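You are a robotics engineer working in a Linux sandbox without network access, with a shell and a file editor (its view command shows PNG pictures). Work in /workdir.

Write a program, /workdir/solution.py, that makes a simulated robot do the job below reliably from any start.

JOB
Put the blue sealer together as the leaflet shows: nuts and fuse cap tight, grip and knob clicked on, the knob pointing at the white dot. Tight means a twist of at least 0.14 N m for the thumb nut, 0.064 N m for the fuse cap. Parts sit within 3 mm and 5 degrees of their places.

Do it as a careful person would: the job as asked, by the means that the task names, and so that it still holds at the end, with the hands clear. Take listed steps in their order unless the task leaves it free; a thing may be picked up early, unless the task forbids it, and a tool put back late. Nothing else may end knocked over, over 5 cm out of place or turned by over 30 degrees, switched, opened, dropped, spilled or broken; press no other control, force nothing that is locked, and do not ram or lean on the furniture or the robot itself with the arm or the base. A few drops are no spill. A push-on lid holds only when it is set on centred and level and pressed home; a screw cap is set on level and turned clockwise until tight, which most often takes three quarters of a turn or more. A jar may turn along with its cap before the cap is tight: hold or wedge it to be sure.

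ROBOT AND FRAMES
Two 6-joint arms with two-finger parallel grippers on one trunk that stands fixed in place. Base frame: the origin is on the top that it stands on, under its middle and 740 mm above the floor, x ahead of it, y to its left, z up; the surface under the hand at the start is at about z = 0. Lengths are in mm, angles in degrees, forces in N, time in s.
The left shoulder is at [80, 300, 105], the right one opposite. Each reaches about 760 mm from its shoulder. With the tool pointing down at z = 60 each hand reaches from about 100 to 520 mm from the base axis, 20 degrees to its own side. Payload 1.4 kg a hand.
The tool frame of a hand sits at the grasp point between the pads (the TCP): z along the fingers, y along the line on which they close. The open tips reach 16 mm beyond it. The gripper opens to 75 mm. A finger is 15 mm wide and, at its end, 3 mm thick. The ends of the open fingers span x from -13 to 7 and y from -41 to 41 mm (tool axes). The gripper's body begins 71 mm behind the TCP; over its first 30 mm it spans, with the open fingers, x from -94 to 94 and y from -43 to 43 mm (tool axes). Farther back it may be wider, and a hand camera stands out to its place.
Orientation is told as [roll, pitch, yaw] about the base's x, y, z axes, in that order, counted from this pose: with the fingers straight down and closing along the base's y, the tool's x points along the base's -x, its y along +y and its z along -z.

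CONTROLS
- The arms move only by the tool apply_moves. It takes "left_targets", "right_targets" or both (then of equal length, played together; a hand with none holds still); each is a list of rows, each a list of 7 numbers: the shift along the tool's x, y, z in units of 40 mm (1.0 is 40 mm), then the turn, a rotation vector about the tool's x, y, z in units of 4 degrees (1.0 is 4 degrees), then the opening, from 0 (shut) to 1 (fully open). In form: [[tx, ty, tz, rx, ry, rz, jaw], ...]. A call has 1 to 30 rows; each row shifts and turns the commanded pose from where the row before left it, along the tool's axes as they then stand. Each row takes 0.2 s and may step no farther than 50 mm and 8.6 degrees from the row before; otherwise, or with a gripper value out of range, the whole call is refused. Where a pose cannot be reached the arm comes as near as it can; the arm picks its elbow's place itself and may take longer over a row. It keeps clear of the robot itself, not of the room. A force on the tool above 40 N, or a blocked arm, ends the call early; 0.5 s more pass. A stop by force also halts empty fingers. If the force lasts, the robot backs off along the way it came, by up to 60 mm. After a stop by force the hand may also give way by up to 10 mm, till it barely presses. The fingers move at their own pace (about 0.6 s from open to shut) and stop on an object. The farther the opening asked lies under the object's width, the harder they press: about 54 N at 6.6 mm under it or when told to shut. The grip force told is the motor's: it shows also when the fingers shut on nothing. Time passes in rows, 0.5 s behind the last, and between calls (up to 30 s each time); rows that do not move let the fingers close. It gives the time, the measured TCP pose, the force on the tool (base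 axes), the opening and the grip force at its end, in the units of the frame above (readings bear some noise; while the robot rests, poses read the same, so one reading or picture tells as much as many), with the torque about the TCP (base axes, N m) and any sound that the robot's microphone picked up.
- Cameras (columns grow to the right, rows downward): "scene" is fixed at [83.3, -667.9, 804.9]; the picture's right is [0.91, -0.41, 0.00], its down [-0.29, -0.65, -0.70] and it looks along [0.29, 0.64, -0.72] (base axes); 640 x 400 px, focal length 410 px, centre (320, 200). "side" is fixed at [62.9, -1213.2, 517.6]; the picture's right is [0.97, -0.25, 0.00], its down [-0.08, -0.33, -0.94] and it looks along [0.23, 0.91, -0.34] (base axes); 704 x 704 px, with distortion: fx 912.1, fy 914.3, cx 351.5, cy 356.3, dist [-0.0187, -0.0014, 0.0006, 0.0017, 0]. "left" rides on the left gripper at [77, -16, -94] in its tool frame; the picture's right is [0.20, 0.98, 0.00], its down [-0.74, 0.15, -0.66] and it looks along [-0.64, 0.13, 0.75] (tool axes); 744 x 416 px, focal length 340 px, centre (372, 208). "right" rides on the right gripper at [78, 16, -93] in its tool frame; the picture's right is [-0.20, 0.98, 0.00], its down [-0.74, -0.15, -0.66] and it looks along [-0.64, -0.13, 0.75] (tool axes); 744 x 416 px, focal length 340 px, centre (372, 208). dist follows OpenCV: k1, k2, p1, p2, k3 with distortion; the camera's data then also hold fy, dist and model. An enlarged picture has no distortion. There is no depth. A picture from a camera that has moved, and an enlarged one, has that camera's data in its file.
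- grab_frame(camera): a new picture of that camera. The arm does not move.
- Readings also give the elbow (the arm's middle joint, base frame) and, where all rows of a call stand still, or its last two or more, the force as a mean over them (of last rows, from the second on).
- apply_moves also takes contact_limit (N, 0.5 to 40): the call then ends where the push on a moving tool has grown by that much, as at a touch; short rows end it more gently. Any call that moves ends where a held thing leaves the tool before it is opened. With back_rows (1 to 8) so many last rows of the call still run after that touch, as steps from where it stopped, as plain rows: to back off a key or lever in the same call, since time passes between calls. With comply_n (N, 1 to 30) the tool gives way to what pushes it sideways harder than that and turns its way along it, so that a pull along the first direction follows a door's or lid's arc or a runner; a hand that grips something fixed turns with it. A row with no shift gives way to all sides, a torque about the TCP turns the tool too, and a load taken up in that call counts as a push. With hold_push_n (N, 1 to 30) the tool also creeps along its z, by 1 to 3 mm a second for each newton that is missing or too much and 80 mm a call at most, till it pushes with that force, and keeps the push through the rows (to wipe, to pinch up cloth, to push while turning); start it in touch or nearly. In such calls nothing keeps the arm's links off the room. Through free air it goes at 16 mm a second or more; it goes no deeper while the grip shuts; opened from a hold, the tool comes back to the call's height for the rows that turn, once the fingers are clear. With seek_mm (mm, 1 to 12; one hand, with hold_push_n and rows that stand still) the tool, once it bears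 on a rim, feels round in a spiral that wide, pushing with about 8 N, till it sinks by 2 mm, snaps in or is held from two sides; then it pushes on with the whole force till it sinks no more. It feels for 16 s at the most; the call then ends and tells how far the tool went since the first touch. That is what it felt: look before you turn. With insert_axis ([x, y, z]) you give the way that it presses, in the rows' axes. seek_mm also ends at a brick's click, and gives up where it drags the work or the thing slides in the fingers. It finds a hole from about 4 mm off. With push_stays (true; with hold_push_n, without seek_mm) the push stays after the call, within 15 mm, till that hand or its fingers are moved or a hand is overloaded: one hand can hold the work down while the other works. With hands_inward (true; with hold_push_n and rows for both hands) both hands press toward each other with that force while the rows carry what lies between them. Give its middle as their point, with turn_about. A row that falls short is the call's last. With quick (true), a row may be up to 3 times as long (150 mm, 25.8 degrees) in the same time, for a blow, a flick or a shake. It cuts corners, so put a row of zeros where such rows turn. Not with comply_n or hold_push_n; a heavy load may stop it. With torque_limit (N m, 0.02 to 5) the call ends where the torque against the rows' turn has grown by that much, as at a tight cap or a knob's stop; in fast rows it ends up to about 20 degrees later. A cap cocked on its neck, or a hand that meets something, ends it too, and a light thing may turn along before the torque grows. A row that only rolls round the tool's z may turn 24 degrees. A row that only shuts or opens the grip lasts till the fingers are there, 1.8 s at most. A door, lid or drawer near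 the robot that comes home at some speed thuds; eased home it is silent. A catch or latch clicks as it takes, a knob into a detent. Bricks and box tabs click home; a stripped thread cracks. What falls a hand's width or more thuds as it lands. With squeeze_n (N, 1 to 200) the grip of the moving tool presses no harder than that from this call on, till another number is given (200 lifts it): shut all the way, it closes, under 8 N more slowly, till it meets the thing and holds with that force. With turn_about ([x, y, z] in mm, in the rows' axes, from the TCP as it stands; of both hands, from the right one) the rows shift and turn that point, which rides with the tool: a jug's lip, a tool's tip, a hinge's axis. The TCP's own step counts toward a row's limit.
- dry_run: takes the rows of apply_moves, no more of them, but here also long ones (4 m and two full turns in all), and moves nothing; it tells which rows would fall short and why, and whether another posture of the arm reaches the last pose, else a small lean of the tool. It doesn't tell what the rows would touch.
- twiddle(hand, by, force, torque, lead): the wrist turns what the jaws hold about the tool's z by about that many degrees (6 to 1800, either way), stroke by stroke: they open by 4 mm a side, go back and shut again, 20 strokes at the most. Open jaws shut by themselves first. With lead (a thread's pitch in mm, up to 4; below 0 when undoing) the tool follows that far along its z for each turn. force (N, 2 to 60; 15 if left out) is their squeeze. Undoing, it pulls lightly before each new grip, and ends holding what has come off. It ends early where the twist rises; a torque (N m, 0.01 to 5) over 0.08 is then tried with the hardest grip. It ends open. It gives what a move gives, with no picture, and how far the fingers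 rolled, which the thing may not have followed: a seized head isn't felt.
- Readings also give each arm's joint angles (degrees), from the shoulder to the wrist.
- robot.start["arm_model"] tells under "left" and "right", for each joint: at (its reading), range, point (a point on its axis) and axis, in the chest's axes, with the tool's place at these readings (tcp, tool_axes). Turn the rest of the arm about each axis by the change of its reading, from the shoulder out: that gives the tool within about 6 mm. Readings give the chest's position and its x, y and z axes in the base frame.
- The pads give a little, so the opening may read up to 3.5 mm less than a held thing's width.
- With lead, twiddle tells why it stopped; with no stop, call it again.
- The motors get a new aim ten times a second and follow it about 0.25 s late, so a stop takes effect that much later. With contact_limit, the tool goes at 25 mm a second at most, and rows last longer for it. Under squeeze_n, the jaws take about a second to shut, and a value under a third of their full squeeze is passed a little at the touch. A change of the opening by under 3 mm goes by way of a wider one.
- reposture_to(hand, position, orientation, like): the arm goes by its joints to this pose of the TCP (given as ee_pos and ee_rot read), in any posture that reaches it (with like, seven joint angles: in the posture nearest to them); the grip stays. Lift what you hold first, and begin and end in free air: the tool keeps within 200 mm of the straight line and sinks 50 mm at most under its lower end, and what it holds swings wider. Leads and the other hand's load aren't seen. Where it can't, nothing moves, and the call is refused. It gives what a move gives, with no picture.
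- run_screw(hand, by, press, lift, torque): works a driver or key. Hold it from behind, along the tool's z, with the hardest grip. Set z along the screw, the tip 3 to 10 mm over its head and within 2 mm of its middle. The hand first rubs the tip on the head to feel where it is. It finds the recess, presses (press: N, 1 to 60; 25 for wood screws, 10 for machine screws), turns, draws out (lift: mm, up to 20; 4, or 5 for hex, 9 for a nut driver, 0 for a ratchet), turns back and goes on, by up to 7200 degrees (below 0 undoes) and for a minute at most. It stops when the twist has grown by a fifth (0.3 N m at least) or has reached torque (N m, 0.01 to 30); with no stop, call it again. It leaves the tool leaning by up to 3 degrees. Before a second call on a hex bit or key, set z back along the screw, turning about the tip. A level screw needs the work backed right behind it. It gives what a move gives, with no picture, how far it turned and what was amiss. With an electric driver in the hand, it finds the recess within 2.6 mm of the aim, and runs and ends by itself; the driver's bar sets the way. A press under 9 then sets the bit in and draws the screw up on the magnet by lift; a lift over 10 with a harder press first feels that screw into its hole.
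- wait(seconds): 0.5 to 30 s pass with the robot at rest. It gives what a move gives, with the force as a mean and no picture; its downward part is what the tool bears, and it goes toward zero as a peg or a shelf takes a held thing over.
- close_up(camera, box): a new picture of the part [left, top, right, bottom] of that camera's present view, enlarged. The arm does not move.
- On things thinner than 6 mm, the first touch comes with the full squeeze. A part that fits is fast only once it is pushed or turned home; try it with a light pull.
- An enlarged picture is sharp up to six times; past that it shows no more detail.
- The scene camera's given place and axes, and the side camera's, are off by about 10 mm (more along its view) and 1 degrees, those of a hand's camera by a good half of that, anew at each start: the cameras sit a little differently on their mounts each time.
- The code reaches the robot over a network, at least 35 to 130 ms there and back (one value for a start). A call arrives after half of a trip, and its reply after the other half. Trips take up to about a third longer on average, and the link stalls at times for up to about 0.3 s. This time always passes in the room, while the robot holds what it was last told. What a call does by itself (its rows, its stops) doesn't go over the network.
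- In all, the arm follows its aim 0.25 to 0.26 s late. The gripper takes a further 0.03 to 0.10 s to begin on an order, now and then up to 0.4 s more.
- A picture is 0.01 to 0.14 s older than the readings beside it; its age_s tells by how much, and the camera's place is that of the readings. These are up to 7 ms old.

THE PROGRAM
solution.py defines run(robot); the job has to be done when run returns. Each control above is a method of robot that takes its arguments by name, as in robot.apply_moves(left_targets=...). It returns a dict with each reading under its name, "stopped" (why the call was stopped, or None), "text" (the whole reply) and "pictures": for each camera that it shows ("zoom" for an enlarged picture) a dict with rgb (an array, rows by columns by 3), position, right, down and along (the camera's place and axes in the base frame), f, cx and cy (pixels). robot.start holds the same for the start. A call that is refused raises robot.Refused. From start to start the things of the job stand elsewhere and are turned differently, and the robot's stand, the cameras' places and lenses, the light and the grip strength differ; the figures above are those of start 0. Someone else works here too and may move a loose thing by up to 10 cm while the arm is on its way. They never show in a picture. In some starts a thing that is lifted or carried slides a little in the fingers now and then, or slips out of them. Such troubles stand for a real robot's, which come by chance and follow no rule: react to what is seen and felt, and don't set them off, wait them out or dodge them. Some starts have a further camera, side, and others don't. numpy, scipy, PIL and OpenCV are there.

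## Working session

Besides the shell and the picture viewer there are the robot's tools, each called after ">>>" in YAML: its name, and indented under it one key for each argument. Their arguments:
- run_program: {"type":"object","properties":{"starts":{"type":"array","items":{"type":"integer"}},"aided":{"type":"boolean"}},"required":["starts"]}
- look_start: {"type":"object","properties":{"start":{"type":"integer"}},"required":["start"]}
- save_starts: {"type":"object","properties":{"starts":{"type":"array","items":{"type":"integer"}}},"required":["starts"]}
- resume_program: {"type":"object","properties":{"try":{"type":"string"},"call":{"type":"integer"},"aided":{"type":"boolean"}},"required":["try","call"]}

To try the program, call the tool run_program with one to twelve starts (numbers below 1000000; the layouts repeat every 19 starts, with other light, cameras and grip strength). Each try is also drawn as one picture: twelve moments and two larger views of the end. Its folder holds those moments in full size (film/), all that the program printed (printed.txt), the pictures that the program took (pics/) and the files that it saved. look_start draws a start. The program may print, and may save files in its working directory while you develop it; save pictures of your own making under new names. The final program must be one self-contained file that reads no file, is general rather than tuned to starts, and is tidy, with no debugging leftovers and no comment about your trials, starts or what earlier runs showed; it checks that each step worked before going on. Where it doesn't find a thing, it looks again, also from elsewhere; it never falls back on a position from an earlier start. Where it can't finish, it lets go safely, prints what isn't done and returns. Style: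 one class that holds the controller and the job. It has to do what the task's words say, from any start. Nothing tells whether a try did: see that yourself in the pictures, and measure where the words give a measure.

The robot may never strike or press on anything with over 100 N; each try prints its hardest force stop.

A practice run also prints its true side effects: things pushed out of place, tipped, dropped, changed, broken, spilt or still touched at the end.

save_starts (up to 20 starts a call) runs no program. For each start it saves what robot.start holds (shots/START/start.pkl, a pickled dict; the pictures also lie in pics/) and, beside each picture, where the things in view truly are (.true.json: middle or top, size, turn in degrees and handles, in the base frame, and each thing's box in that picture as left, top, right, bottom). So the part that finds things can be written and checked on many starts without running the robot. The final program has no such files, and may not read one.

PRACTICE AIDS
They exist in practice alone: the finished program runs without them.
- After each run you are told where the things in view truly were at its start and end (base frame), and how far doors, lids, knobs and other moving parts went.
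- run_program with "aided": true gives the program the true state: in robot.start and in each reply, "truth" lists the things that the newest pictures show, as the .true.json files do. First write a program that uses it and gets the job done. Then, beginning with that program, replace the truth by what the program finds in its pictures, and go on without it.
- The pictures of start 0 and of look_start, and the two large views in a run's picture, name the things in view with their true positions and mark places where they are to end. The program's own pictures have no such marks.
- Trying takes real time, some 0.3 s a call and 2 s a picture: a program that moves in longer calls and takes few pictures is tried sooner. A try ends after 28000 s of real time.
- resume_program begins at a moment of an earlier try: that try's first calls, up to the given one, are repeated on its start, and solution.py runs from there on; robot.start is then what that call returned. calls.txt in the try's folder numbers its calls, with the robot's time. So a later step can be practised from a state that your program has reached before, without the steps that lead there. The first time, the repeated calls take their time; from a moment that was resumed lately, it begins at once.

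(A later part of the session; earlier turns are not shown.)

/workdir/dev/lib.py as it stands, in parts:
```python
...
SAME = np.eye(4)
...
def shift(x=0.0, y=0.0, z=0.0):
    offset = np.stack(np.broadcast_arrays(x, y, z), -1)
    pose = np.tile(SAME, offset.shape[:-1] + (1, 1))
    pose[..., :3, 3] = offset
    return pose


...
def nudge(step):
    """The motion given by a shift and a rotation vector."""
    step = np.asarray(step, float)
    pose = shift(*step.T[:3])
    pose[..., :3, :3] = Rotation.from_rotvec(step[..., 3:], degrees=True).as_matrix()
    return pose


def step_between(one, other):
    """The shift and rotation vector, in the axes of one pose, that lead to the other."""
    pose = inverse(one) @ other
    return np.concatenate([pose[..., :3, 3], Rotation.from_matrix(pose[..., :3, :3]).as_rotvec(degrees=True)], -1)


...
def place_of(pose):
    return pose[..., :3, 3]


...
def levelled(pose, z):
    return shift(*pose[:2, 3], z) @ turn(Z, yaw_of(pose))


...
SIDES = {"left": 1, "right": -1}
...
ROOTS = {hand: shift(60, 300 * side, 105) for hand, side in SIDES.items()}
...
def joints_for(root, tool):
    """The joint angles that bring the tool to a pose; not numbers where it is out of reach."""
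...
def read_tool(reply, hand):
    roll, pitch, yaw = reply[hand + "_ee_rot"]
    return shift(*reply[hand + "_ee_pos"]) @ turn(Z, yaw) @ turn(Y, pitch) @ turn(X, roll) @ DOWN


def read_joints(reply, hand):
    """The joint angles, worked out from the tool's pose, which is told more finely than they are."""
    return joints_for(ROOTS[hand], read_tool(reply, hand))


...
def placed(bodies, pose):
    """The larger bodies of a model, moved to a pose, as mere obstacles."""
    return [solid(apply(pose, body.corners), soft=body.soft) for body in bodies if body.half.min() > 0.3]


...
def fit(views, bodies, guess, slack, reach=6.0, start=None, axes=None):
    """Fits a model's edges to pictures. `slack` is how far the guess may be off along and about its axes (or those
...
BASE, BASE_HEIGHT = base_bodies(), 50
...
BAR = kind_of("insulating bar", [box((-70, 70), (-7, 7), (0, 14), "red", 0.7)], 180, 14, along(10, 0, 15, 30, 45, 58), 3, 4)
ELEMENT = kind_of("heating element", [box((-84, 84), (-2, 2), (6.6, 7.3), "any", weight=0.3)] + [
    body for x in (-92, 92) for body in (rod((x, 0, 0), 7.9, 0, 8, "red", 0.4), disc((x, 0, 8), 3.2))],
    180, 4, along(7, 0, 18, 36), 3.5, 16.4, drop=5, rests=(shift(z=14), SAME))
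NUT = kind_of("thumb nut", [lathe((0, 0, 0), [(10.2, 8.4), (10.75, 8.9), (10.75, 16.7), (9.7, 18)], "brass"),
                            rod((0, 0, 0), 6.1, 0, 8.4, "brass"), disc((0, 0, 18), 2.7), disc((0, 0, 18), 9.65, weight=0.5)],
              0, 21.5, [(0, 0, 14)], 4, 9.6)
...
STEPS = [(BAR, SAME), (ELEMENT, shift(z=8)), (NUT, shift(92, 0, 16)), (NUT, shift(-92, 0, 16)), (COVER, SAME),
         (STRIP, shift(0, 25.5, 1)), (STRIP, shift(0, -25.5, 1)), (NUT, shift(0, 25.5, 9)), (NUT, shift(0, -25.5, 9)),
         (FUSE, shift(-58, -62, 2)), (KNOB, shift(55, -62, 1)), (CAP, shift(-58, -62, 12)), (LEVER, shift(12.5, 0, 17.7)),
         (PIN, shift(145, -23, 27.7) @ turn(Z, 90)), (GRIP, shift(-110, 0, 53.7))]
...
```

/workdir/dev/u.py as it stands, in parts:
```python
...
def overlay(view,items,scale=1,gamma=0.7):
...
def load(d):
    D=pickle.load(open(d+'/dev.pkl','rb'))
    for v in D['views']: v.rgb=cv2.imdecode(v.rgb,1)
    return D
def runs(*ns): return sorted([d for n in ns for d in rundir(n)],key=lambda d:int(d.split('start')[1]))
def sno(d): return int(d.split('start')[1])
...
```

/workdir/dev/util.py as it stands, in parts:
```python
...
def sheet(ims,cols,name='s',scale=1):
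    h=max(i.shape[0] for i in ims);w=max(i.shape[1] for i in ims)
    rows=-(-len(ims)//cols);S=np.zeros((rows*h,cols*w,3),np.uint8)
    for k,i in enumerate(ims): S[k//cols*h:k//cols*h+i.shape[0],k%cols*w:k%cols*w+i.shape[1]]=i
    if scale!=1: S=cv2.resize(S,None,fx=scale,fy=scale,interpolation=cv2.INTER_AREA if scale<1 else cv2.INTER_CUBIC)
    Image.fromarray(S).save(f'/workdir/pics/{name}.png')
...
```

>>> run_program:
  starts: [0,3]

```text
start 0: the program ran to its end; ended at 304 s after 117 calls; force stops 0; side effects: none; picture: runs/014_start0/film.png
truly, at the start (base frame, mm): sealer base middle [333.0, 37.0, 45.0], turned -91.0 degrees; insulating bar middle [208.0, 308.0, 7.0], turned -57.0 degrees; heating element middle [378.0, 318.0, 18.0], turned -91.0 degrees; strip cover middle [542.0, 327.0, 8.0], turned -136.0 degrees; clamp strip middle [582.0, -291.0, 4.0], turned -111.0 degrees; clamp strip middle [474.0, -270.0, 4.0], turned 87.0 degrees; fuse middle [314.0, 379.0, 24.0], turned 89.0 degrees; pressure arm middle [117.0, 42.0, 23.0], turned -91.0 degrees; hinge pin middle [204.0, 144.0, 7.0], turned 135.0 degrees; thumb nut middle [259.0, -174.0, 9.0], turned -91.0 degrees; thumb nut middle [176.0, -105.0, 9.0], turned 105.0 degrees; thumb nut middle [450.0, -107.0, 9.0], turned 159.0 degrees; thumb nut middle [422.0, -195.0, 9.0], turned -112.0 degrees; fuse cap middle [232.0, -365.0, 11.0], turned -101.0 degrees; timer knob middle [421.0, -273.0, 9.0], turned -80.0 degrees; palm grip middle [245.0, -238.0, 13.0], turned 89.0 degrees
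truly, at the end (base frame, mm): sealer base middle [333.0, 37.0, 45.0], turned -91.0 degrees; insulating bar middle [358.0, 61.0, 60.0], turned -91.0 degrees; heating element middle [358.0, 57.0, 65.0], turned 89.0 degrees; strip cover middle [542.0, 327.0, 8.0], turned -136.0 degrees; clamp strip middle [582.0, -291.0, 4.0], turned -111.0 degrees; clamp strip middle [474.0, -270.0, 4.0], turned 87.0 degrees; fuse middle [314.0, 379.0, 24.0], turned 89.0 degrees; pressure arm middle [117.0, 42.0, 23.0], turned -91.0 degrees; hinge pin middle [204.0, 144.0, 7.0], turned 135.0 degrees; thumb nut middle [259.0, -174.0, 9.0], turned -91.0 degrees; thumb nut middle [176.0, -105.0, 9.0], turned 105.0 degrees; thumb nut middle [450.0, -107.0, 9.0], turned 159.0 degrees; thumb nut middle [356.0, -35.0, 76.0], turned 159.0 degrees; fuse cap middle [232.0, -365.0, 11.0], turned -101.0 degrees; timer knob middle [421.0, -273.0, 9.0], turned -80.0 degrees; palm grip middle [245.0, -238.0, 13.0], turned 89.0 degrees
insulating bar short 6.3 5.0
insulating bar [-0.3  0.9 -0.6  2.2  2.4 -0.1] 0.94
heating element short 0.9 1.1
heating element [ 0.5  0.3  0.8  0.1  0.2 -0.2] 0.6
nut 6.5184599819267035
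time: 164.5 None 4.465193853897432
['time: 229.4', 'fingers rolled: 1000.0', 'strokes: 7'] -9.975133637111266
['time: 299.1', 'fingers rolled: 513.0', 'strokes: 7'] -12.778539328841035
thumb nut [ 0.9  2.   5.9 -1.5 -0.2  0.5] 0.75
sim 304 cpu 13 real 511 {'apply_moves': 245, 'close_up': 19, 'grab_frame': 12, 'twiddle': 225} calls 117

start 3: the program ran to its end; ended at 83 s after 66 calls; force stops 0; side effects: none; picture: runs/014_start3/film.png
truly, at the start (base frame, mm): sealer base middle [412.0, 316.0, 45.0], turned -88.0 degrees; insulating bar middle [118.0, 454.0, 7.0], turned -104.0 degrees; heating element middle [308.0, 614.0, 18.0], turned -89.0 degrees; strip cover middle [446.0, 581.0, 8.0], turned 91.0 degrees; clamp strip middle [555.0, 6.0, 4.0], turned 175.0 degrees; clamp strip middle [458.0, 24.0, 4.0], turned -85.0 degrees; fuse middle [241.0, 673.0, 24.0], turned 91.0 degrees; pressure arm middle [265.0, 296.0, 23.0], turned -95.0 degrees; hinge pin middle [533.0, 644.0, 7.0], turned -10.0 degrees; thumb nut middle [124.0, 197.0, 9.0], turned -95.0 degrees; thumb nut middle [388.0, 20.0, 9.0], turned 76.0 degrees; thumb nut middle [302.0, 121.0, 9.0], turned 101.0 degrees; thumb nut middle [294.0, 33.0, 9.0], turned 70.0 degrees; fuse cap middle [187.0, 14.0, 11.0], turned -59.0 degrees; timer knob middle [333.0, -18.0, 9.0], turned 7.0 degrees; palm grip middle [98.0, 102.0, 13.0], turned -27.0 degrees
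truly, at the end (base frame, mm): sealer base middle [412.0, 316.0, 45.0], turned -88.0 degrees; insulating bar middle [435.0, 332.0, 60.0], turned -88.0 degrees; heating element middle [435.0, 337.0, 65.0], turned -88.0 degrees; strip cover middle [446.0, 581.0, 8.0], turned 91.0 degrees; clamp strip middle [555.0, 6.0, 4.0], turned 175.0 degrees; clamp strip middle [458.0, 24.0, 4.0], turned -85.0 degrees; fuse middle [241.0, 673.0, 24.0], turned 91.0 degrees; pressure arm middle [265.0, 296.0, 23.0], turned -95.0 degrees; hinge pin middle [533.0, 644.0, 7.0], turned -10.0 degrees; thumb nut middle [124.0, 197.0, 9.0], turned -95.0 degrees; thumb nut middle [388.0, 20.0, 9.0], turned 76.0 degrees; thumb nut middle [302.0, 121.0, 9.0], turned 101.0 degrees; thumb nut middle [294.0, 33.0, 9.0], turned 70.0 degrees; fuse cap middle [187.0, 14.0, 11.0], turned -59.0 degrees; timer knob middle [333.0, -18.0, 9.0], turned 7.0 degrees; palm grip middle [98.0, 102.0, 13.0], turned -27.0 degrees
insulating bar short 2.4 1.4
insulating bar [-0.1  1.1 -3.   1.1  0.9 -0. ] 0.92
heating element short 4.1 0.1
Traceback (most recent call last):
  File "solution.py", line 1343, in run
    try: experiment(s)
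         ~~~~~~~~~~^^^
  File "solution.py", line 1386, in experiment
    s.let_go(hand);done(s,hand,part,goal)
    ~~~~~~~~^^^^^^
  File "solution.py", line 1305, in let_go
    self.glide(hand, shift(z=12) @ self.tool(hand), pace=3)
    ~~~~~~~~~~^^^^^^^^^^^^^^^^^^^^^^^^^^^^^^^^^^^^^^^^^^^^^
  File "solution.py", line 777, in glide
    self.steer(hand, [self.posture(hand, tool) for tool in path[1:]])
    ~~~~~~~~~~^^^^^^^^^^^^^^^^^^^^^^^^^^^^^^^^^^^^^^^^^^^^^^^^^^^^^^^
  File "solution.py", line 768, in steer
    raise Setback(f"the {hand} arm was stopped: {stopped}")
<run_path>.Setback: the left arm was stopped: stopped in row 4 (left hand): the held thing left the tool; the commanded pose is now the measured one
sim 83 cpu 8 real 130 {'apply_moves': 108, 'close_up': 10, 'grab_frame': 6} calls 66
```

```bash
cd /workdir/dev; cat > n.py <<'EOF'
from u import *
np.set_printoptions(precision=1)
def notes(D,a=0,b=1e9,skip=()):
    arr=[]
    for n in D['notes']:
        if not a<=n[0]<=b or n[2] in skip: continue
        if n[2]=='arrive':
            if n[3]==0: arr.append('|')
            arr.append(f'{n[4]:.1f}');continue
        if arr: print('   arr',' '.join(arr));arr=[]
        print(n[0],round(n[1]),*[(round(float(x),2) if isinstance(x,float) else x) for x in n[2:] if not(isinstance(x,np.ndarray) and x.ndim>1)])
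KINDS={k.name:k for k,_ in STEPS}
def pic(D,n,scale=1):
    """overlay for the note at index n (load/inspect/before)"""
    V={v.n:v for v in D['views']};vn=[x for x in n[4:] if isinstance(x,int)][0];pose=[x for x in n[4:] if isinstance(x,np.ndarray) and x.ndim==2][0]
    if n[2]=='before': return overlay(V[vn],[(KINDS[n[3]].bodies,pose)],scale)
    base=[m for m in D['notes'] if m[2]=='base' and len(m)>5 and m[5]==vn][0][6]
    return overlay(V[vn+1],[(BASE,base),(KINDS[n[3]].bodies,pose)],scale)
def get(r,i): return load([d for d in runs(r) if sno(d)==i][0])
if __name__=='__main__':
    D=get(int(sys.argv[1]),int(sys.argv[2]));a,b=(map(int,sys.argv[3:5]) if len(sys.argv)>3 else (0,1e9));notes(D,a,b)
    ims=[pic(D,n) for n in D['notes'] if n[2] in('load','inspect','before') and a<=n[0]<=b]
    if ims: sheet(ims[:8],2)
EOF
export OMP_NUM_THREADS=1; python n.py 14 0
```

```text
6 9 examined insulating bar [np.float64(0.8698247021967822)]
6 9 plan insulating bar left 1.13 True 1.0
8 14 before insulating bar 0.81 [ 0.4 -0.7 -0.6  0.2  0.2 -0.2] 8
   arr | 1.8 0.6 | 1.0
14 22 gripped insulating bar 12.9 [ 0.5 -0.  -0.4 -0.1 -0.1 -0.2]
   arr | 1.4
20 29 base 0.9 [-0.8 -0.6  0.2  0.1  0.   0.2] 19
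20 29 load insulating bar 0.95 [ 0.8 -0.2  0.5 -0.3  1.   0.2] 19 0.87
   arr | 1.9 0.9
24 32 base 0.92 [-0.4  0.3  1.   0.1  0.1  0. ] 23
24 32 load insulating bar 0.91 [-0.3 -0.1  0.9 -0.2  0.7 -0. ] 23 0.85
   arr | 1.3 2.1 1.0 1.2 0.8 0.7
38 49 base 0.93 [ 1.1 -1.1 -0.1 -0.1 -0.1 -0.1] 37
38 49 inspect insulating bar [-0.3  0.9 -0.6  2.2  2.4 -0.1] 37 0.94
40 53 examined heating element [np.float64(0.7822082327596797)]
40 53 plan heating element left 1.52 True 1.0
42 59 before heating element 0.65 [-2.6 -0.9 -1.1  0.   0.1  0.5] 42
   arr | 2.8 2.2 2.0 1.0 | 1.3 1.4 2.3 2.4 2.7 2.2 1.4
56 77 gripped heating element 2.7 [0.6 0.  1.3 0.1 0.2 0.1]
   arr | 2.1 2.1 2.1 1.1
65 90 base 0.91 [ 0.3  1.   0.8  0.1 -0.1 -0.1] 64
65 90 load heating element 0.95 [-0.  -0.  -0.4  0.  -0.4  0. ] 64 0.24
   arr | 1.6 1.7 1.0
70 95 base 0.91 [-1.4  0.   0.3  0.  -0.   0.2] 69
70 95 load heating element 0.92 [-0.   0.1 -0.1 -0.  -0.2  0.1] 69 0.24
   arr | 2.3 0.4
80 106 base 0.89 [-0.  -0.8 -0.1 -0.2 -0.1 -0. ] 79
80 106 inspect heating element [ 0.5  0.3  0.8  0.1  0.2 -0.2] 79 0.6
83 115 examined thumb nut [np.float64(0.8709088305493334)]
83 115 plan thumb nut right 0.69 True 0.98
85 119 before thumb nut 0.81 [-0.1  1.7 -1.2 -0.2 -0.1 -0.5] 85
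   arr | 0.7 | 1.0
90 126 gripped thumb nut 20.8 [-1.3  0.  -0.4  0.1  0.2 -0.2]
   arr | 1.5
96 133 base 0.83 [-0.1  0.1  0.8 -0.2  0.  -0.1] 95
96 133 load thumb nut 0.84 [ 1.6  0.3 -2.1  0.1 -0.6 -0.1] 95 0.71
   arr | 1.5
99 135 base 0.83 [ 0.3  0.2  0.8 -0.1 -0.  -0.1] 98
99 135 load thumb nut 0.81 [ 0.1 -0.  -0.1  0.  -0.   0.1] 98 0.66
   arr | 1.0 0.6 1.7 1.6 1.6 2.1 1.8 1.3
117 304 base 0.81 [ 1.9  2.6  0.   0.2  0.3 -0.1] 116
117 304 inspect thumb nut [ 0.9  2.   5.9 -1.5 -0.2  0.5] 116 0.75
```

View /workdir/pics/s.png

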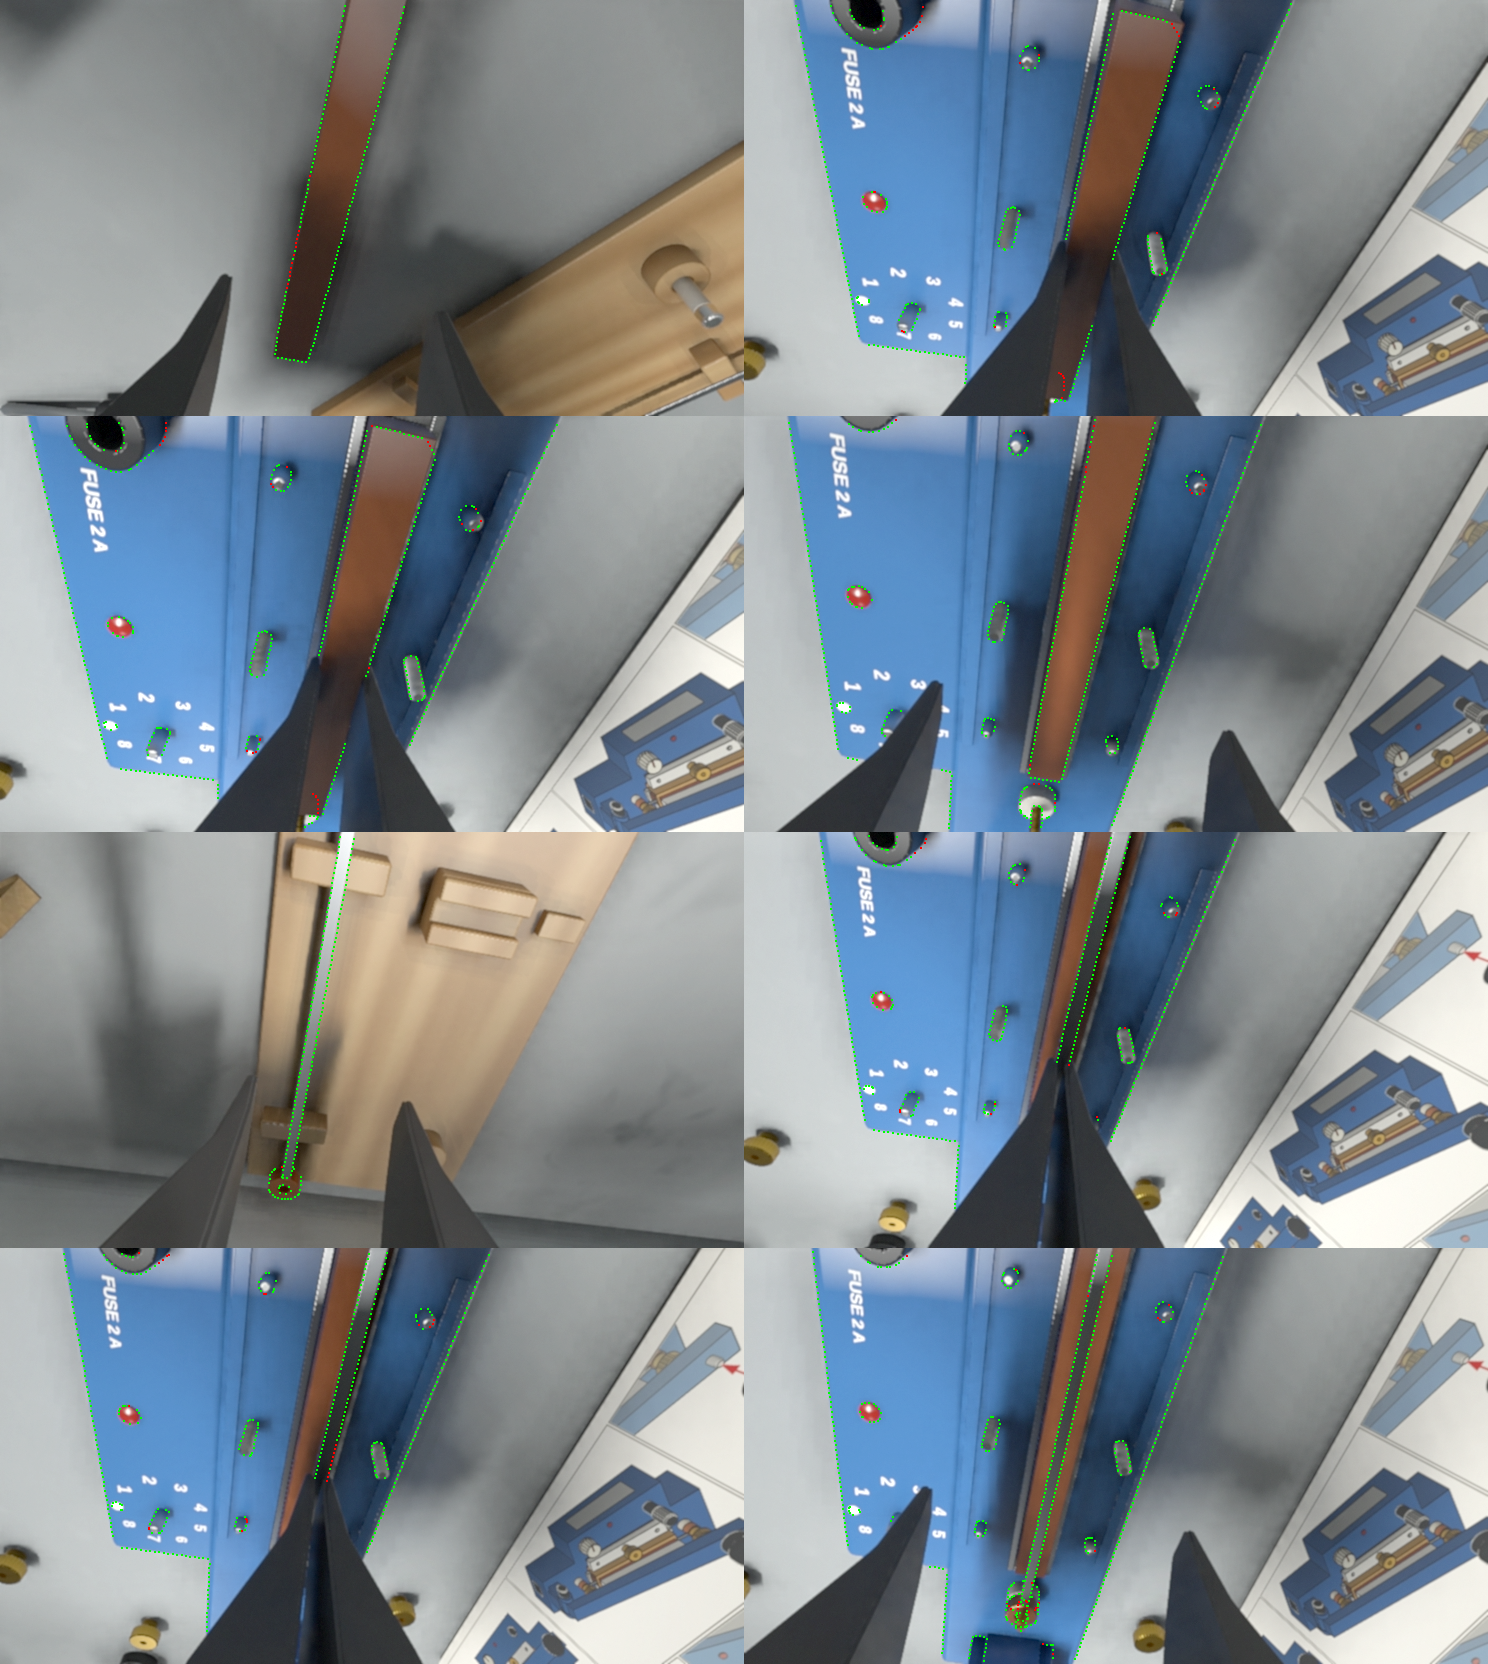

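```bash
cd /workdir/dev; cat > j1.py <<'EOF'
from u import *
def series(D):
    aim={h:read_tool(D['start'],h) for h in SIDES};last=D['start'];out=[]
    for name,k,r in D['log']:
        if 'left_ee_pos' not in r: continue
        for h in SIDES:
            rows=k.get(h+'_targets')
            if rows:
                A=[]
                for row in rows: aim[h]=aim[h]@nudge(np.array(row[:6])*[40,40,40,4,4,4]);A.append(joints_for(ROOTS[h],aim[h]))
                out.append((h,np.array(A),read_joints(last,h),read_joints(r,h),np.array(r[h+'_ee_pos'])-place_of(aim[h]),r['time']-last['time']))
            if r['stopped'] or name=='twiddle': aim[h]=read_tool(r,h)
        last=r
    return out
if __name__=='__main__':
    S=series(load(runs(14)[0]))
    for h,A,q0,q1,e,dt in S[20:50]: print(len(A),round(dt,1),'lead',A[-1]-q0,'moved',q1-q0,'lag',A[-1]-q1)
EOF
python j1.py
```

```text
4 1.4 lead [ 0.04  0.08  0.49 -0.03  1.    0.37] moved [-0.32  0.03  0.36 -0.11  0.6   0.28] lag [0.36 0.05 0.13 0.08 0.4  0.09]
4 1.5 lead [ 0.12  0.03 -0.31  0.44  0.27  0.04] moved [-0.04  0.05 -0.12  0.29  0.06 -0.17] lag [ 0.16 -0.01 -0.19  0.15  0.21  0.21]
4 1.4 lead [ 0.18 -0.58  0.34 -0.34  0.05 -0.12] moved [ 0.04  0.   -0.02  0.02 -0.29 -0.02] lag [ 0.15 -0.58  0.35 -0.36  0.33 -0.1 ]
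4 1.5 lead [ 0.16 -0.62  0.42 -0.49  0.29 -0.08] moved [ 0.01  0.02 -0.03  0.01 -0.   -0.01] lag [ 0.15 -0.64  0.45 -0.5   0.29 -0.07]
4 1.4 lead [ 0.14 -0.05  1.95 -2.18 -0.46 -0.03] moved [-0.01 -0.26  0.56 -0.58 -0.14  0.03] lag [ 0.15  0.2   1.39 -1.59 -0.32 -0.06]
3 1.3 lead [ 0.15  0.73  1.49 -1.7   0.03 -0.06] moved [ 0.    0.06  0.25 -0.17  0.28 -0.02] lag [ 0.15  0.68  1.24 -1.53 -0.25 -0.04]
1 1.0 lead [ 0.15  0.68  1.24 -1.53 -0.25 -0.04] moved [-0.03  0.09  0.41 -0.86  0.07  0.04] lag [ 0.18  0.59  0.83 -0.68 -0.32 -0.08]
5 1.7 lead [ 0.16 -0.7  -3.11  3.1   0.   -0.12] moved [ 0.05 -0.06 -3.28  3.2  -0.01 -0.04] lag [ 0.1  -0.64  0.16 -0.09  0.01 -0.08]
3 1.2 lead [ 0.18  0.78 -7.42  6.97  0.   -0.14] moved [-0.1  -0.1  -6.61  6.22  0.05 -0.08] lag [ 0.28  0.88 -0.81  0.75 -0.05 -0.07]
1 1.3 lead [ 0.28  0.88 -0.81  0.75 -0.05 -0.07] moved [ 0.06  0.52 -0.8   0.77 -0.05  0.12] lag [ 0.22  0.36 -0.02 -0.02  0.   -0.18]
6 3.2 lead [ 12.3  -21.85  44.96  -9.16  38.17  -1.53] moved [ 11.62 -20.62  43.98  -8.59  37.58  -0.57] lag [ 0.68 -1.23  0.97 -0.57  0.6  -0.96]
25 6.3 lead [ 44.89   1.27  -8.58  -5.34 -36.54 124.16] moved [ 44.45   0.71  -7.71  -5.11 -36.18 123.97] lag [ 0.44  0.57 -0.87 -0.23 -0.36  0.19]
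4 1.7 lead [ 0.06  3.    5.89 -8.78 -0.84  1.41] moved [-0.2   2.02  6.1  -8.6  -0.44  1.31] lag [ 0.27  0.98 -0.22 -0.17 -0.4   0.09]
4 1.5 lead [ 0.52  0.98 -1.14  0.57  0.3   0.09] moved [-0.15  0.28 -0.37  0.29  0.04  0.05] lag [ 0.66  0.71 -0.77  0.28  0.26  0.04]
4 1.5 lead [ 1.08  0.9  -1.08 -0.55 -0.53 -0.26] moved [ 0.58  0.51 -0.65 -0.16 -0.08 -0.28] lag [ 0.5   0.39 -0.43 -0.39 -0.45  0.02]
4 1.4 lead [ 0.41 -0.85  0.69  0.02 -0.11 -0.33] moved [ 0.17 -0.2   0.55 -0.04 -0.05 -0.16] lag [ 0.23 -0.65  0.14  0.06 -0.06 -0.16]
4 1.4 lead [ 0.1  -0.7  -0.86  0.47 -0.05  0.24] moved [-0.12 -0.19 -0.09  0.09 -0.04  0.02] lag [ 0.21 -0.51 -0.77  0.39 -0.01  0.22]
3 1.3 lead [-0.37  1.24  1.56 -2.48  0.02  0.27] moved [-0.29  0.52  1.2  -1.74  0.1   0.08] lag [-0.08  0.72  0.36 -0.74 -0.08  0.19]
4 1.4 lead [ 0.42  0.72  0.36 -0.74  0.27  0.19] moved [ 0.06 -0.02  0.55 -0.58 -0.21  0.05] lag [ 0.36  0.74 -0.19 -0.16  0.48  0.14]
1 0.8 lead [ 0.12  0.99 -1.52  0.79  0.67 -0.21] moved [-0.16  0.33 -0.18  0.08  0.35 -0.06] lag [ 0.28  0.66 -1.34  0.71  0.32 -0.15]
4 1.5 lead [ 0.63 -0.43 -1.48  0.78  0.22 -0.12] moved [ 0.41 -0.11 -0.57  0.21 -0.2  -0.01] lag [ 0.22 -0.32 -0.91  0.58  0.42 -0.1 ]
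4 1.4 lead [ 0.12  0.21  0.15 -0.2   0.08 -0.08] moved [-0.02  0.08  0.13 -0.31 -0.03 -0.08] lag [0.14 0.13 0.01 0.11 0.1  0.  ]
4 1.4 lead [0.05 0.11 0.1  0.94 0.13 0.4 ] moved [-0.34  0.04  0.44  0.44 -0.01  0.17] lag [ 0.4   0.08 -0.35  0.49  0.13  0.23]
1 0.9 lead [ 0.45 -0.48 -1.36 -0.34  0.16 -0.12] moved [ 0.06 -0.01 -0.66 -0.13 -0.06  0.02] lag [ 0.39 -0.47 -0.7  -0.2   0.22 -0.14]
1 0.8 lead [ 0.16  0.02  0.39 -0.24  0.62 -0.16] moved [-0.33 -0.06  0.62 -0.44  0.44  0.11] lag [ 0.49  0.08 -0.23  0.21  0.18 -0.27]
1 1.1 lead [ 0.49  0.08 -0.23  0.21  0.18 -0.27] moved [ 0.14  0.01  0.02 -0.02 -0.1  -0.04] lag [ 0.35  0.06 -0.25  0.23  0.28 -0.23]
5 1.6 lead [ 0.25 -1.54 -3.52  4.33  0.02 -0.16] moved [ 0.11 -0.77 -2.73  3.89  0.08 -0.  ] lag [ 0.13 -0.77 -0.78  0.44 -0.06 -0.16]
3 1.3 lead [ 0.24 -1.94 -6.24  7.45  0.02 -0.15] moved [ 0.19 -1.57 -4.84  6.62 -0.06 -0.08] lag [ 0.05 -0.37 -1.41  0.83  0.08 -0.07]
25 5.9 lead [ -56.42   20.52  -36.59   15.24   -1.37 -124.47] moved [ -56.27   20.07  -35.95   14.65   -1.5  -123.96] lag [-0.15  0.45 -0.64  0.58  0.13 -0.51]
4 1.4 lead [ 0.07  0.73  3.14 -2.87  0.48 -0.14] moved [-0.32  0.77  2.33 -2.39 -0.02 -0.41] lag [ 0.39 -0.04  0.81 -0.48  0.5   0.27]
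```

```bash
cd /workdir/dev; cat > t.py <<'EOF'
from n import *
D=get(14,0)
for j,(name,k,r) in enumerate(D['log']):
    if j>=106 and j<114 and 'left_ee_pos' in r: print(j+1,name,{a:b for a,b in k.items() if 'targets' not in a},{a.replace('right_',''):b for a,b in r.items() if not a.startswith(('left','chest','text')) and 'elbow' not in a})
ims=[pic(D,n) for n in D['notes'] if n[2] in('load','inspect','before') and n[0]>83]
sheet(ims,2)
EOF
python t.py
```

```text
107 apply_moves {} {'stopped': None, 'time': 145.8, 'ee_pos': [350.7, -33.4, 110.0], 'ee_rot': [1.1, -10.4, 40.7], 'wrist_force': [0.2, 0.1, -0.7], 'torque': [-0.01, 0.05, -0.05], 'grip_width': 20.8, 'grasp_force': 53.6, 'joint angles': [42.0, 27.6, 0.0, 72.6, 69.3, 89.2, 1.3], "right joints allow a turn about the tool's z of": [120.0, -120.0]}
108 apply_moves {} {'stopped': None, 'time': 147.1, 'ee_pos': [351.5, -33.1, 104.2], 'ee_rot': [1.2, -10.5, 40.6], 'wrist_force': [-0.8, -0.8, -0.3], 'torque': [-0.06, 0.06, 0.02], 'grip_width': 20.8, 'grasp_force': 54.0, 'joint angles': [42.0, 27.7, 0.0, 73.9, 67.9, 89.1, 1.3], "right joints allow a turn about the tool's z of": [120.0, -120.0]}
109 apply_moves {'hold_push_n': 5, 'seek_mm': 4} {'stopped': None, 'time': 164.5, 'ee_pos': [352.8, -34.6, 102.1], 'ee_rot': [1.3, -9.8, 40.6], 'wrist_force': [-2.3, -0.6, 5.9], 'mean force': [-1.17, -0.89, 5.36], 'torque': [-0.13, -0.04, -0.04], 'grip_width': 20.8, 'grasp_force': 54.0, 'joint angles': [41.6, 28.3, 0.0, 73.4, 68.5, 88.9, 0.9], "right joints allow a turn about the tool's z of": [120.0, -120.0], 'the right tool went since the first touch': [0.2, 0.1, -0.1]}
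110 twiddle {'hand': 'right', 'by': 1800, 'torque': 0.25, 'lead': 0.8, 'force': 15} {'stopped': None, 'time': 229.4, 'ee_pos': [354.5, -34.3, 88.5], 'ee_rot': [10.5, 1.9, -54.8], 'wrist_force': [0.5, 0.4, 0.5], 'mean force': [1.04, 0.98, 0.07], 'torque': [-0.04, -0.01, 0.03], 'grip_width': 33.6, 'grasp_force': 0.0, 'joint angles': [34.9, 17.6, 0.0, 93.7, 58.1, 88.1, 90.0], 'fingers rolled': 1000.0, 'strokes': 7}
111 twiddle {'hand': 'right', 'by': 1800, 'torque': 0.25, 'lead': 0.8, 'force': 15} {'stopped': None, 'time': 299.1, 'ee_pos': [357.9, -28.2, 85.7], 'ee_rot': [8.9, 2.3, -58.5], 'wrist_force': [0.8, 0.4, -0.4], 'mean force': [0.81, 0.84, 0.38], 'torque': [0.05, 0.01, 0.01], 'grip_width': 34.8, 'grasp_force': 0.1, 'joint angles': [35.4, 19.8, 0.0, 91.4, 59.9, 88.3, 94.2], 'fingers rolled': 513.0, 'strokes': 7}
112 apply_moves {} {'stopped': None, 'time': 300.0, 'ee_pos': [357.8, -28.2, 85.7], 'ee_rot': [8.9, 2.3, -58.5], 'wrist_force': [0.3, 0.0, 0.0], 'mean force': [0.45, 0.5, -0.14], 'torque': [0.0, 0.0, 0.0], 'grip_width': 29.8, 'grasp_force': 0.0, 'joint angles': [35.4, 19.8, 0.0, 91.4, 59.9, 88.3, 94.2], "right joints allow a turn about the tool's z of": [20.0, -220.0]}
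113 apply_moves {} {'stopped': None, 'time': 301.6, 'ee_pos': [357.2, -27.7, 101.0], 'ee_rot': [9.3, 2.7, -58.4], 'wrist_force': [-0.5, -0.2, -0.4], 'torque': [-0.03, 0.0, 0.03], 'grip_width': 29.8, 'grasp_force': 0.1, 'joint angles': [35.4, 19.0, 0.0, 89.0, 62.5, 87.9, 94.2], "right joints allow a turn about the tool's z of": [20.0, -220.0]}
114 apply_moves {} {'stopped': None, 'time': 302.9, 'ee_pos': [357.9, -27.5, 133.3], 'ee_rot': [10.4, 3.0, -58.4], 'wrist_force': [-0.4, 0.2, -1.3], 'torque': [-0.05, -0.06, -0.02], 'grip_width': 29.8, 'grasp_force': 0.0, 'joint angles': [35.3, 18.1, 0.0, 83.2, 68.2, 87.8, 94.2], "right joints allow a turn about the tool's z of": [20.0, -220.0]}
```

View /workdir/pics/s.png

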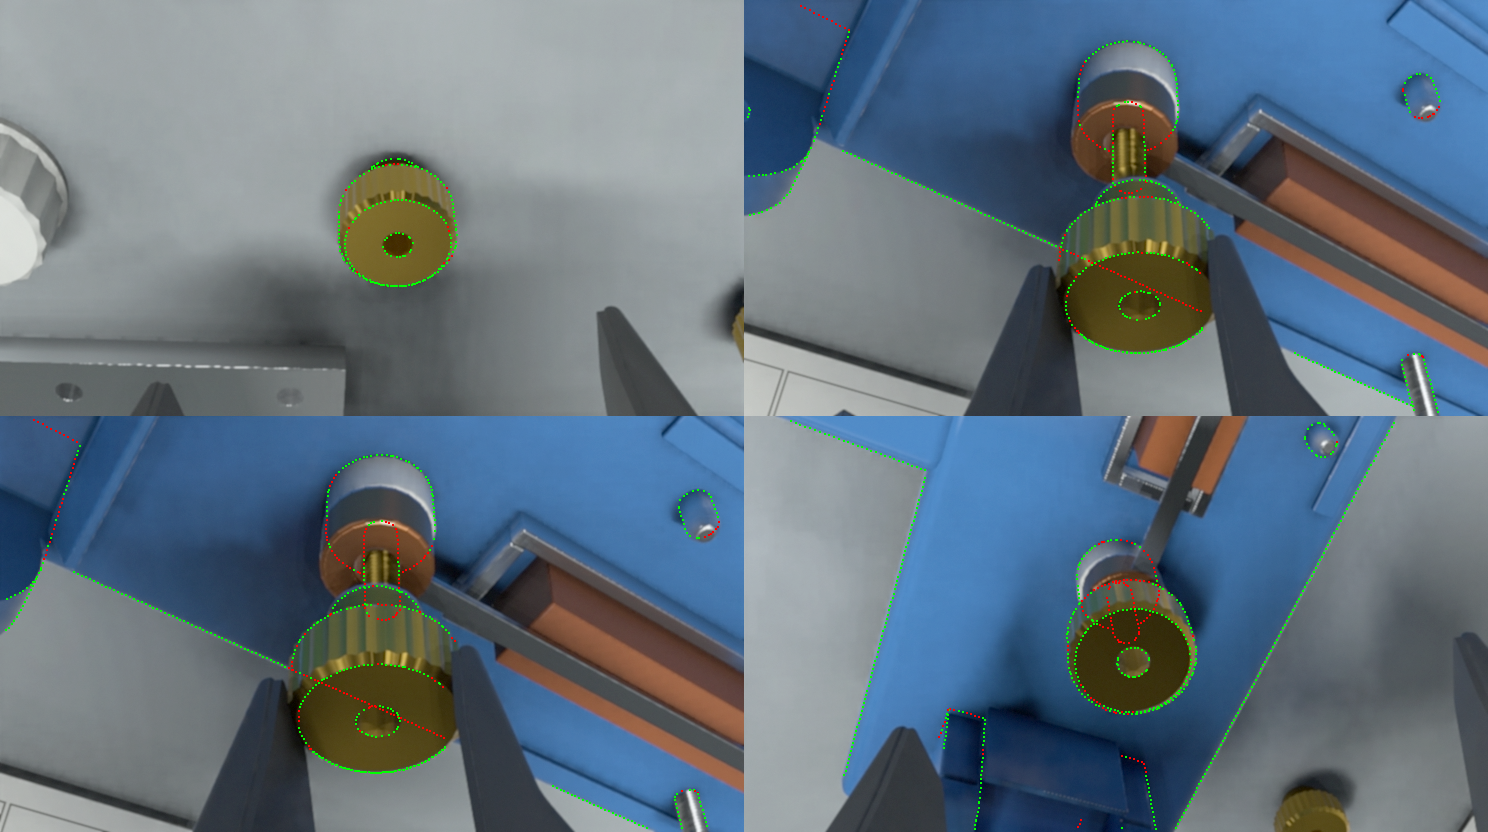

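```bash
cd /workdir/dev; cat > t.py <<'EOF'
from n import *
D=get(14,0)
for j in (108,109,110):
    print([l for l in D['log'][j][2]['text'].split('\n') if not l.startswith(('left','chest','right_'))])
from j1 import series
for h,A,q0,q1,e,dt in series(D)[-8:]: print(len(A),round(dt,1),'lag',A[-1]-q1,e)
EOF
python t.py; tail -12 ../runs/014_start0/calls.txt | cut -c1-250
```

```text
['time: 164.5', "right joints allow a turn about the tool's z of: [120.0, -120.0]", 'the right tool went since the first touch: [0.2, 0.1, -0.1]']
['time: 229.4', 'fingers rolled: 1000.0', 'strokes: 7']
['time: 299.1', 'fingers rolled: 513.0', 'strokes: 7']
4 1.4 lag [ 0.1 -0.3 -0.2  0.7  0.2  0.5] [ 2.1  0.8 -3. ]
1 0.8 lag [ 0.1 -0.3 -1.1  0.5  0.2  0.4] [-0.7 -2.4 -6.6]
3 1.3 lag [-0.  -0.3 -0.1 -0.2  0.2  0.1] [-1.  -1.  -2.5]
3 17.4 lag [ 0.3 -1.   0.5 -0.8 -0.  -0.2] [ 0.3 -2.5 -4.6]
1 0.9 lag [-0.  0. -0.  0.  0.  0.] [-0.1  0.   0. ]
5 1.6 lag [-0.  -0.4 -1.   0.6 -0.2 -0. ] [-2.2 -0.8 -7.1]
3 1.3 lag [ 0.   0.  -1.4  1.2 -0.   0.1] [-0.1 -0.4 -6.1]
1 1.2 lag [ 0.   0.1 -1.4  1.3 -0.2  0.1] [-0.1  0.2 -5.7]
106 145.0 s apply_moves
107 145.8 s apply_moves
108 147.1 s apply_moves
109 164.5 s apply_moves
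110 229.4 s twiddle
111 299.1 s twiddle
112 300.0 s apply_moves
113 301.6 s apply_moves
114 302.9 s apply_moves
115 304.1 s apply_moves
116 304.3 s grab_frame
117 304.4 s close_up
```

View /workdir/runs/014_start0/film.png

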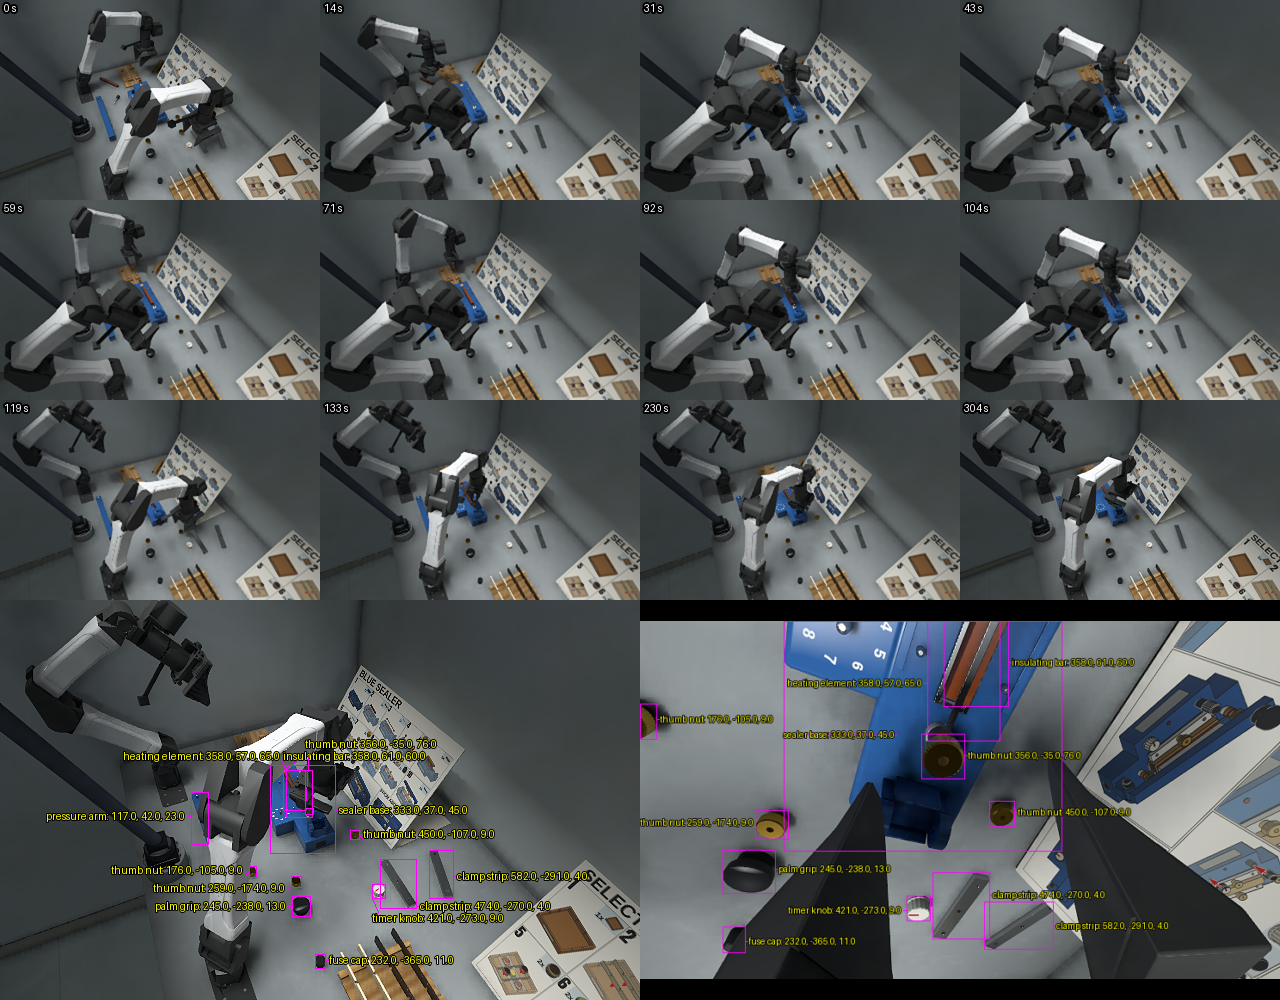

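```bash
cd /workdir/dev; cat > t.py <<'EOF'
from n import *
D=get(14,0);V={v.n:v for v in D['views']}
b=[m for m in D['notes'] if m[2]=='base' and m[5]==116][0][6];vs=[V[116],V[117]];M=BASE+placed(BAR.bodies,SAME)+placed(ELEMENT.bodies,shift(z=8))+placed(NUT.bodies,shift(92,0,17))
g=levelled(b,50);rng=np.random.default_rng(0);best=[]
for k in range(8):
    p,sc=fit(vs,M,g,(12,12,5,.8,.8,3),10,g@nudge(rng.normal(size=6)*[2,2,2,.3,.3,.5]));print(step_between(b,p),round(sc,3));best.append((sc,p))
p=max(best,key=lambda x:x[0])[1]
sheet([overlay(v,[(M,q)]) for q in (b,p) for v in vs],2)
EOF
python t.py
```

```text
[ 0.   0.  -0.1  0.  -0.1 -0. ] 0.855
[ 0.   0.  -0.1  0.  -0.  -0. ] 0.855
[ 0.  0. -0. -0. -0. -0.] 0.854
[ 0.  0. -0. -0. -0. -0.] 0.855
[ 0.   0.  -0.1  0.  -0.1 -0. ] 0.855
[ 0.   0.  -0.1  0.  -0.1 -0. ] 0.855
[ 0.   0.  -0.1  0.  -0.1 -0. ] 0.854
[ 0.   0.  -0.1  0.  -0.  -0. ] 0.856
```

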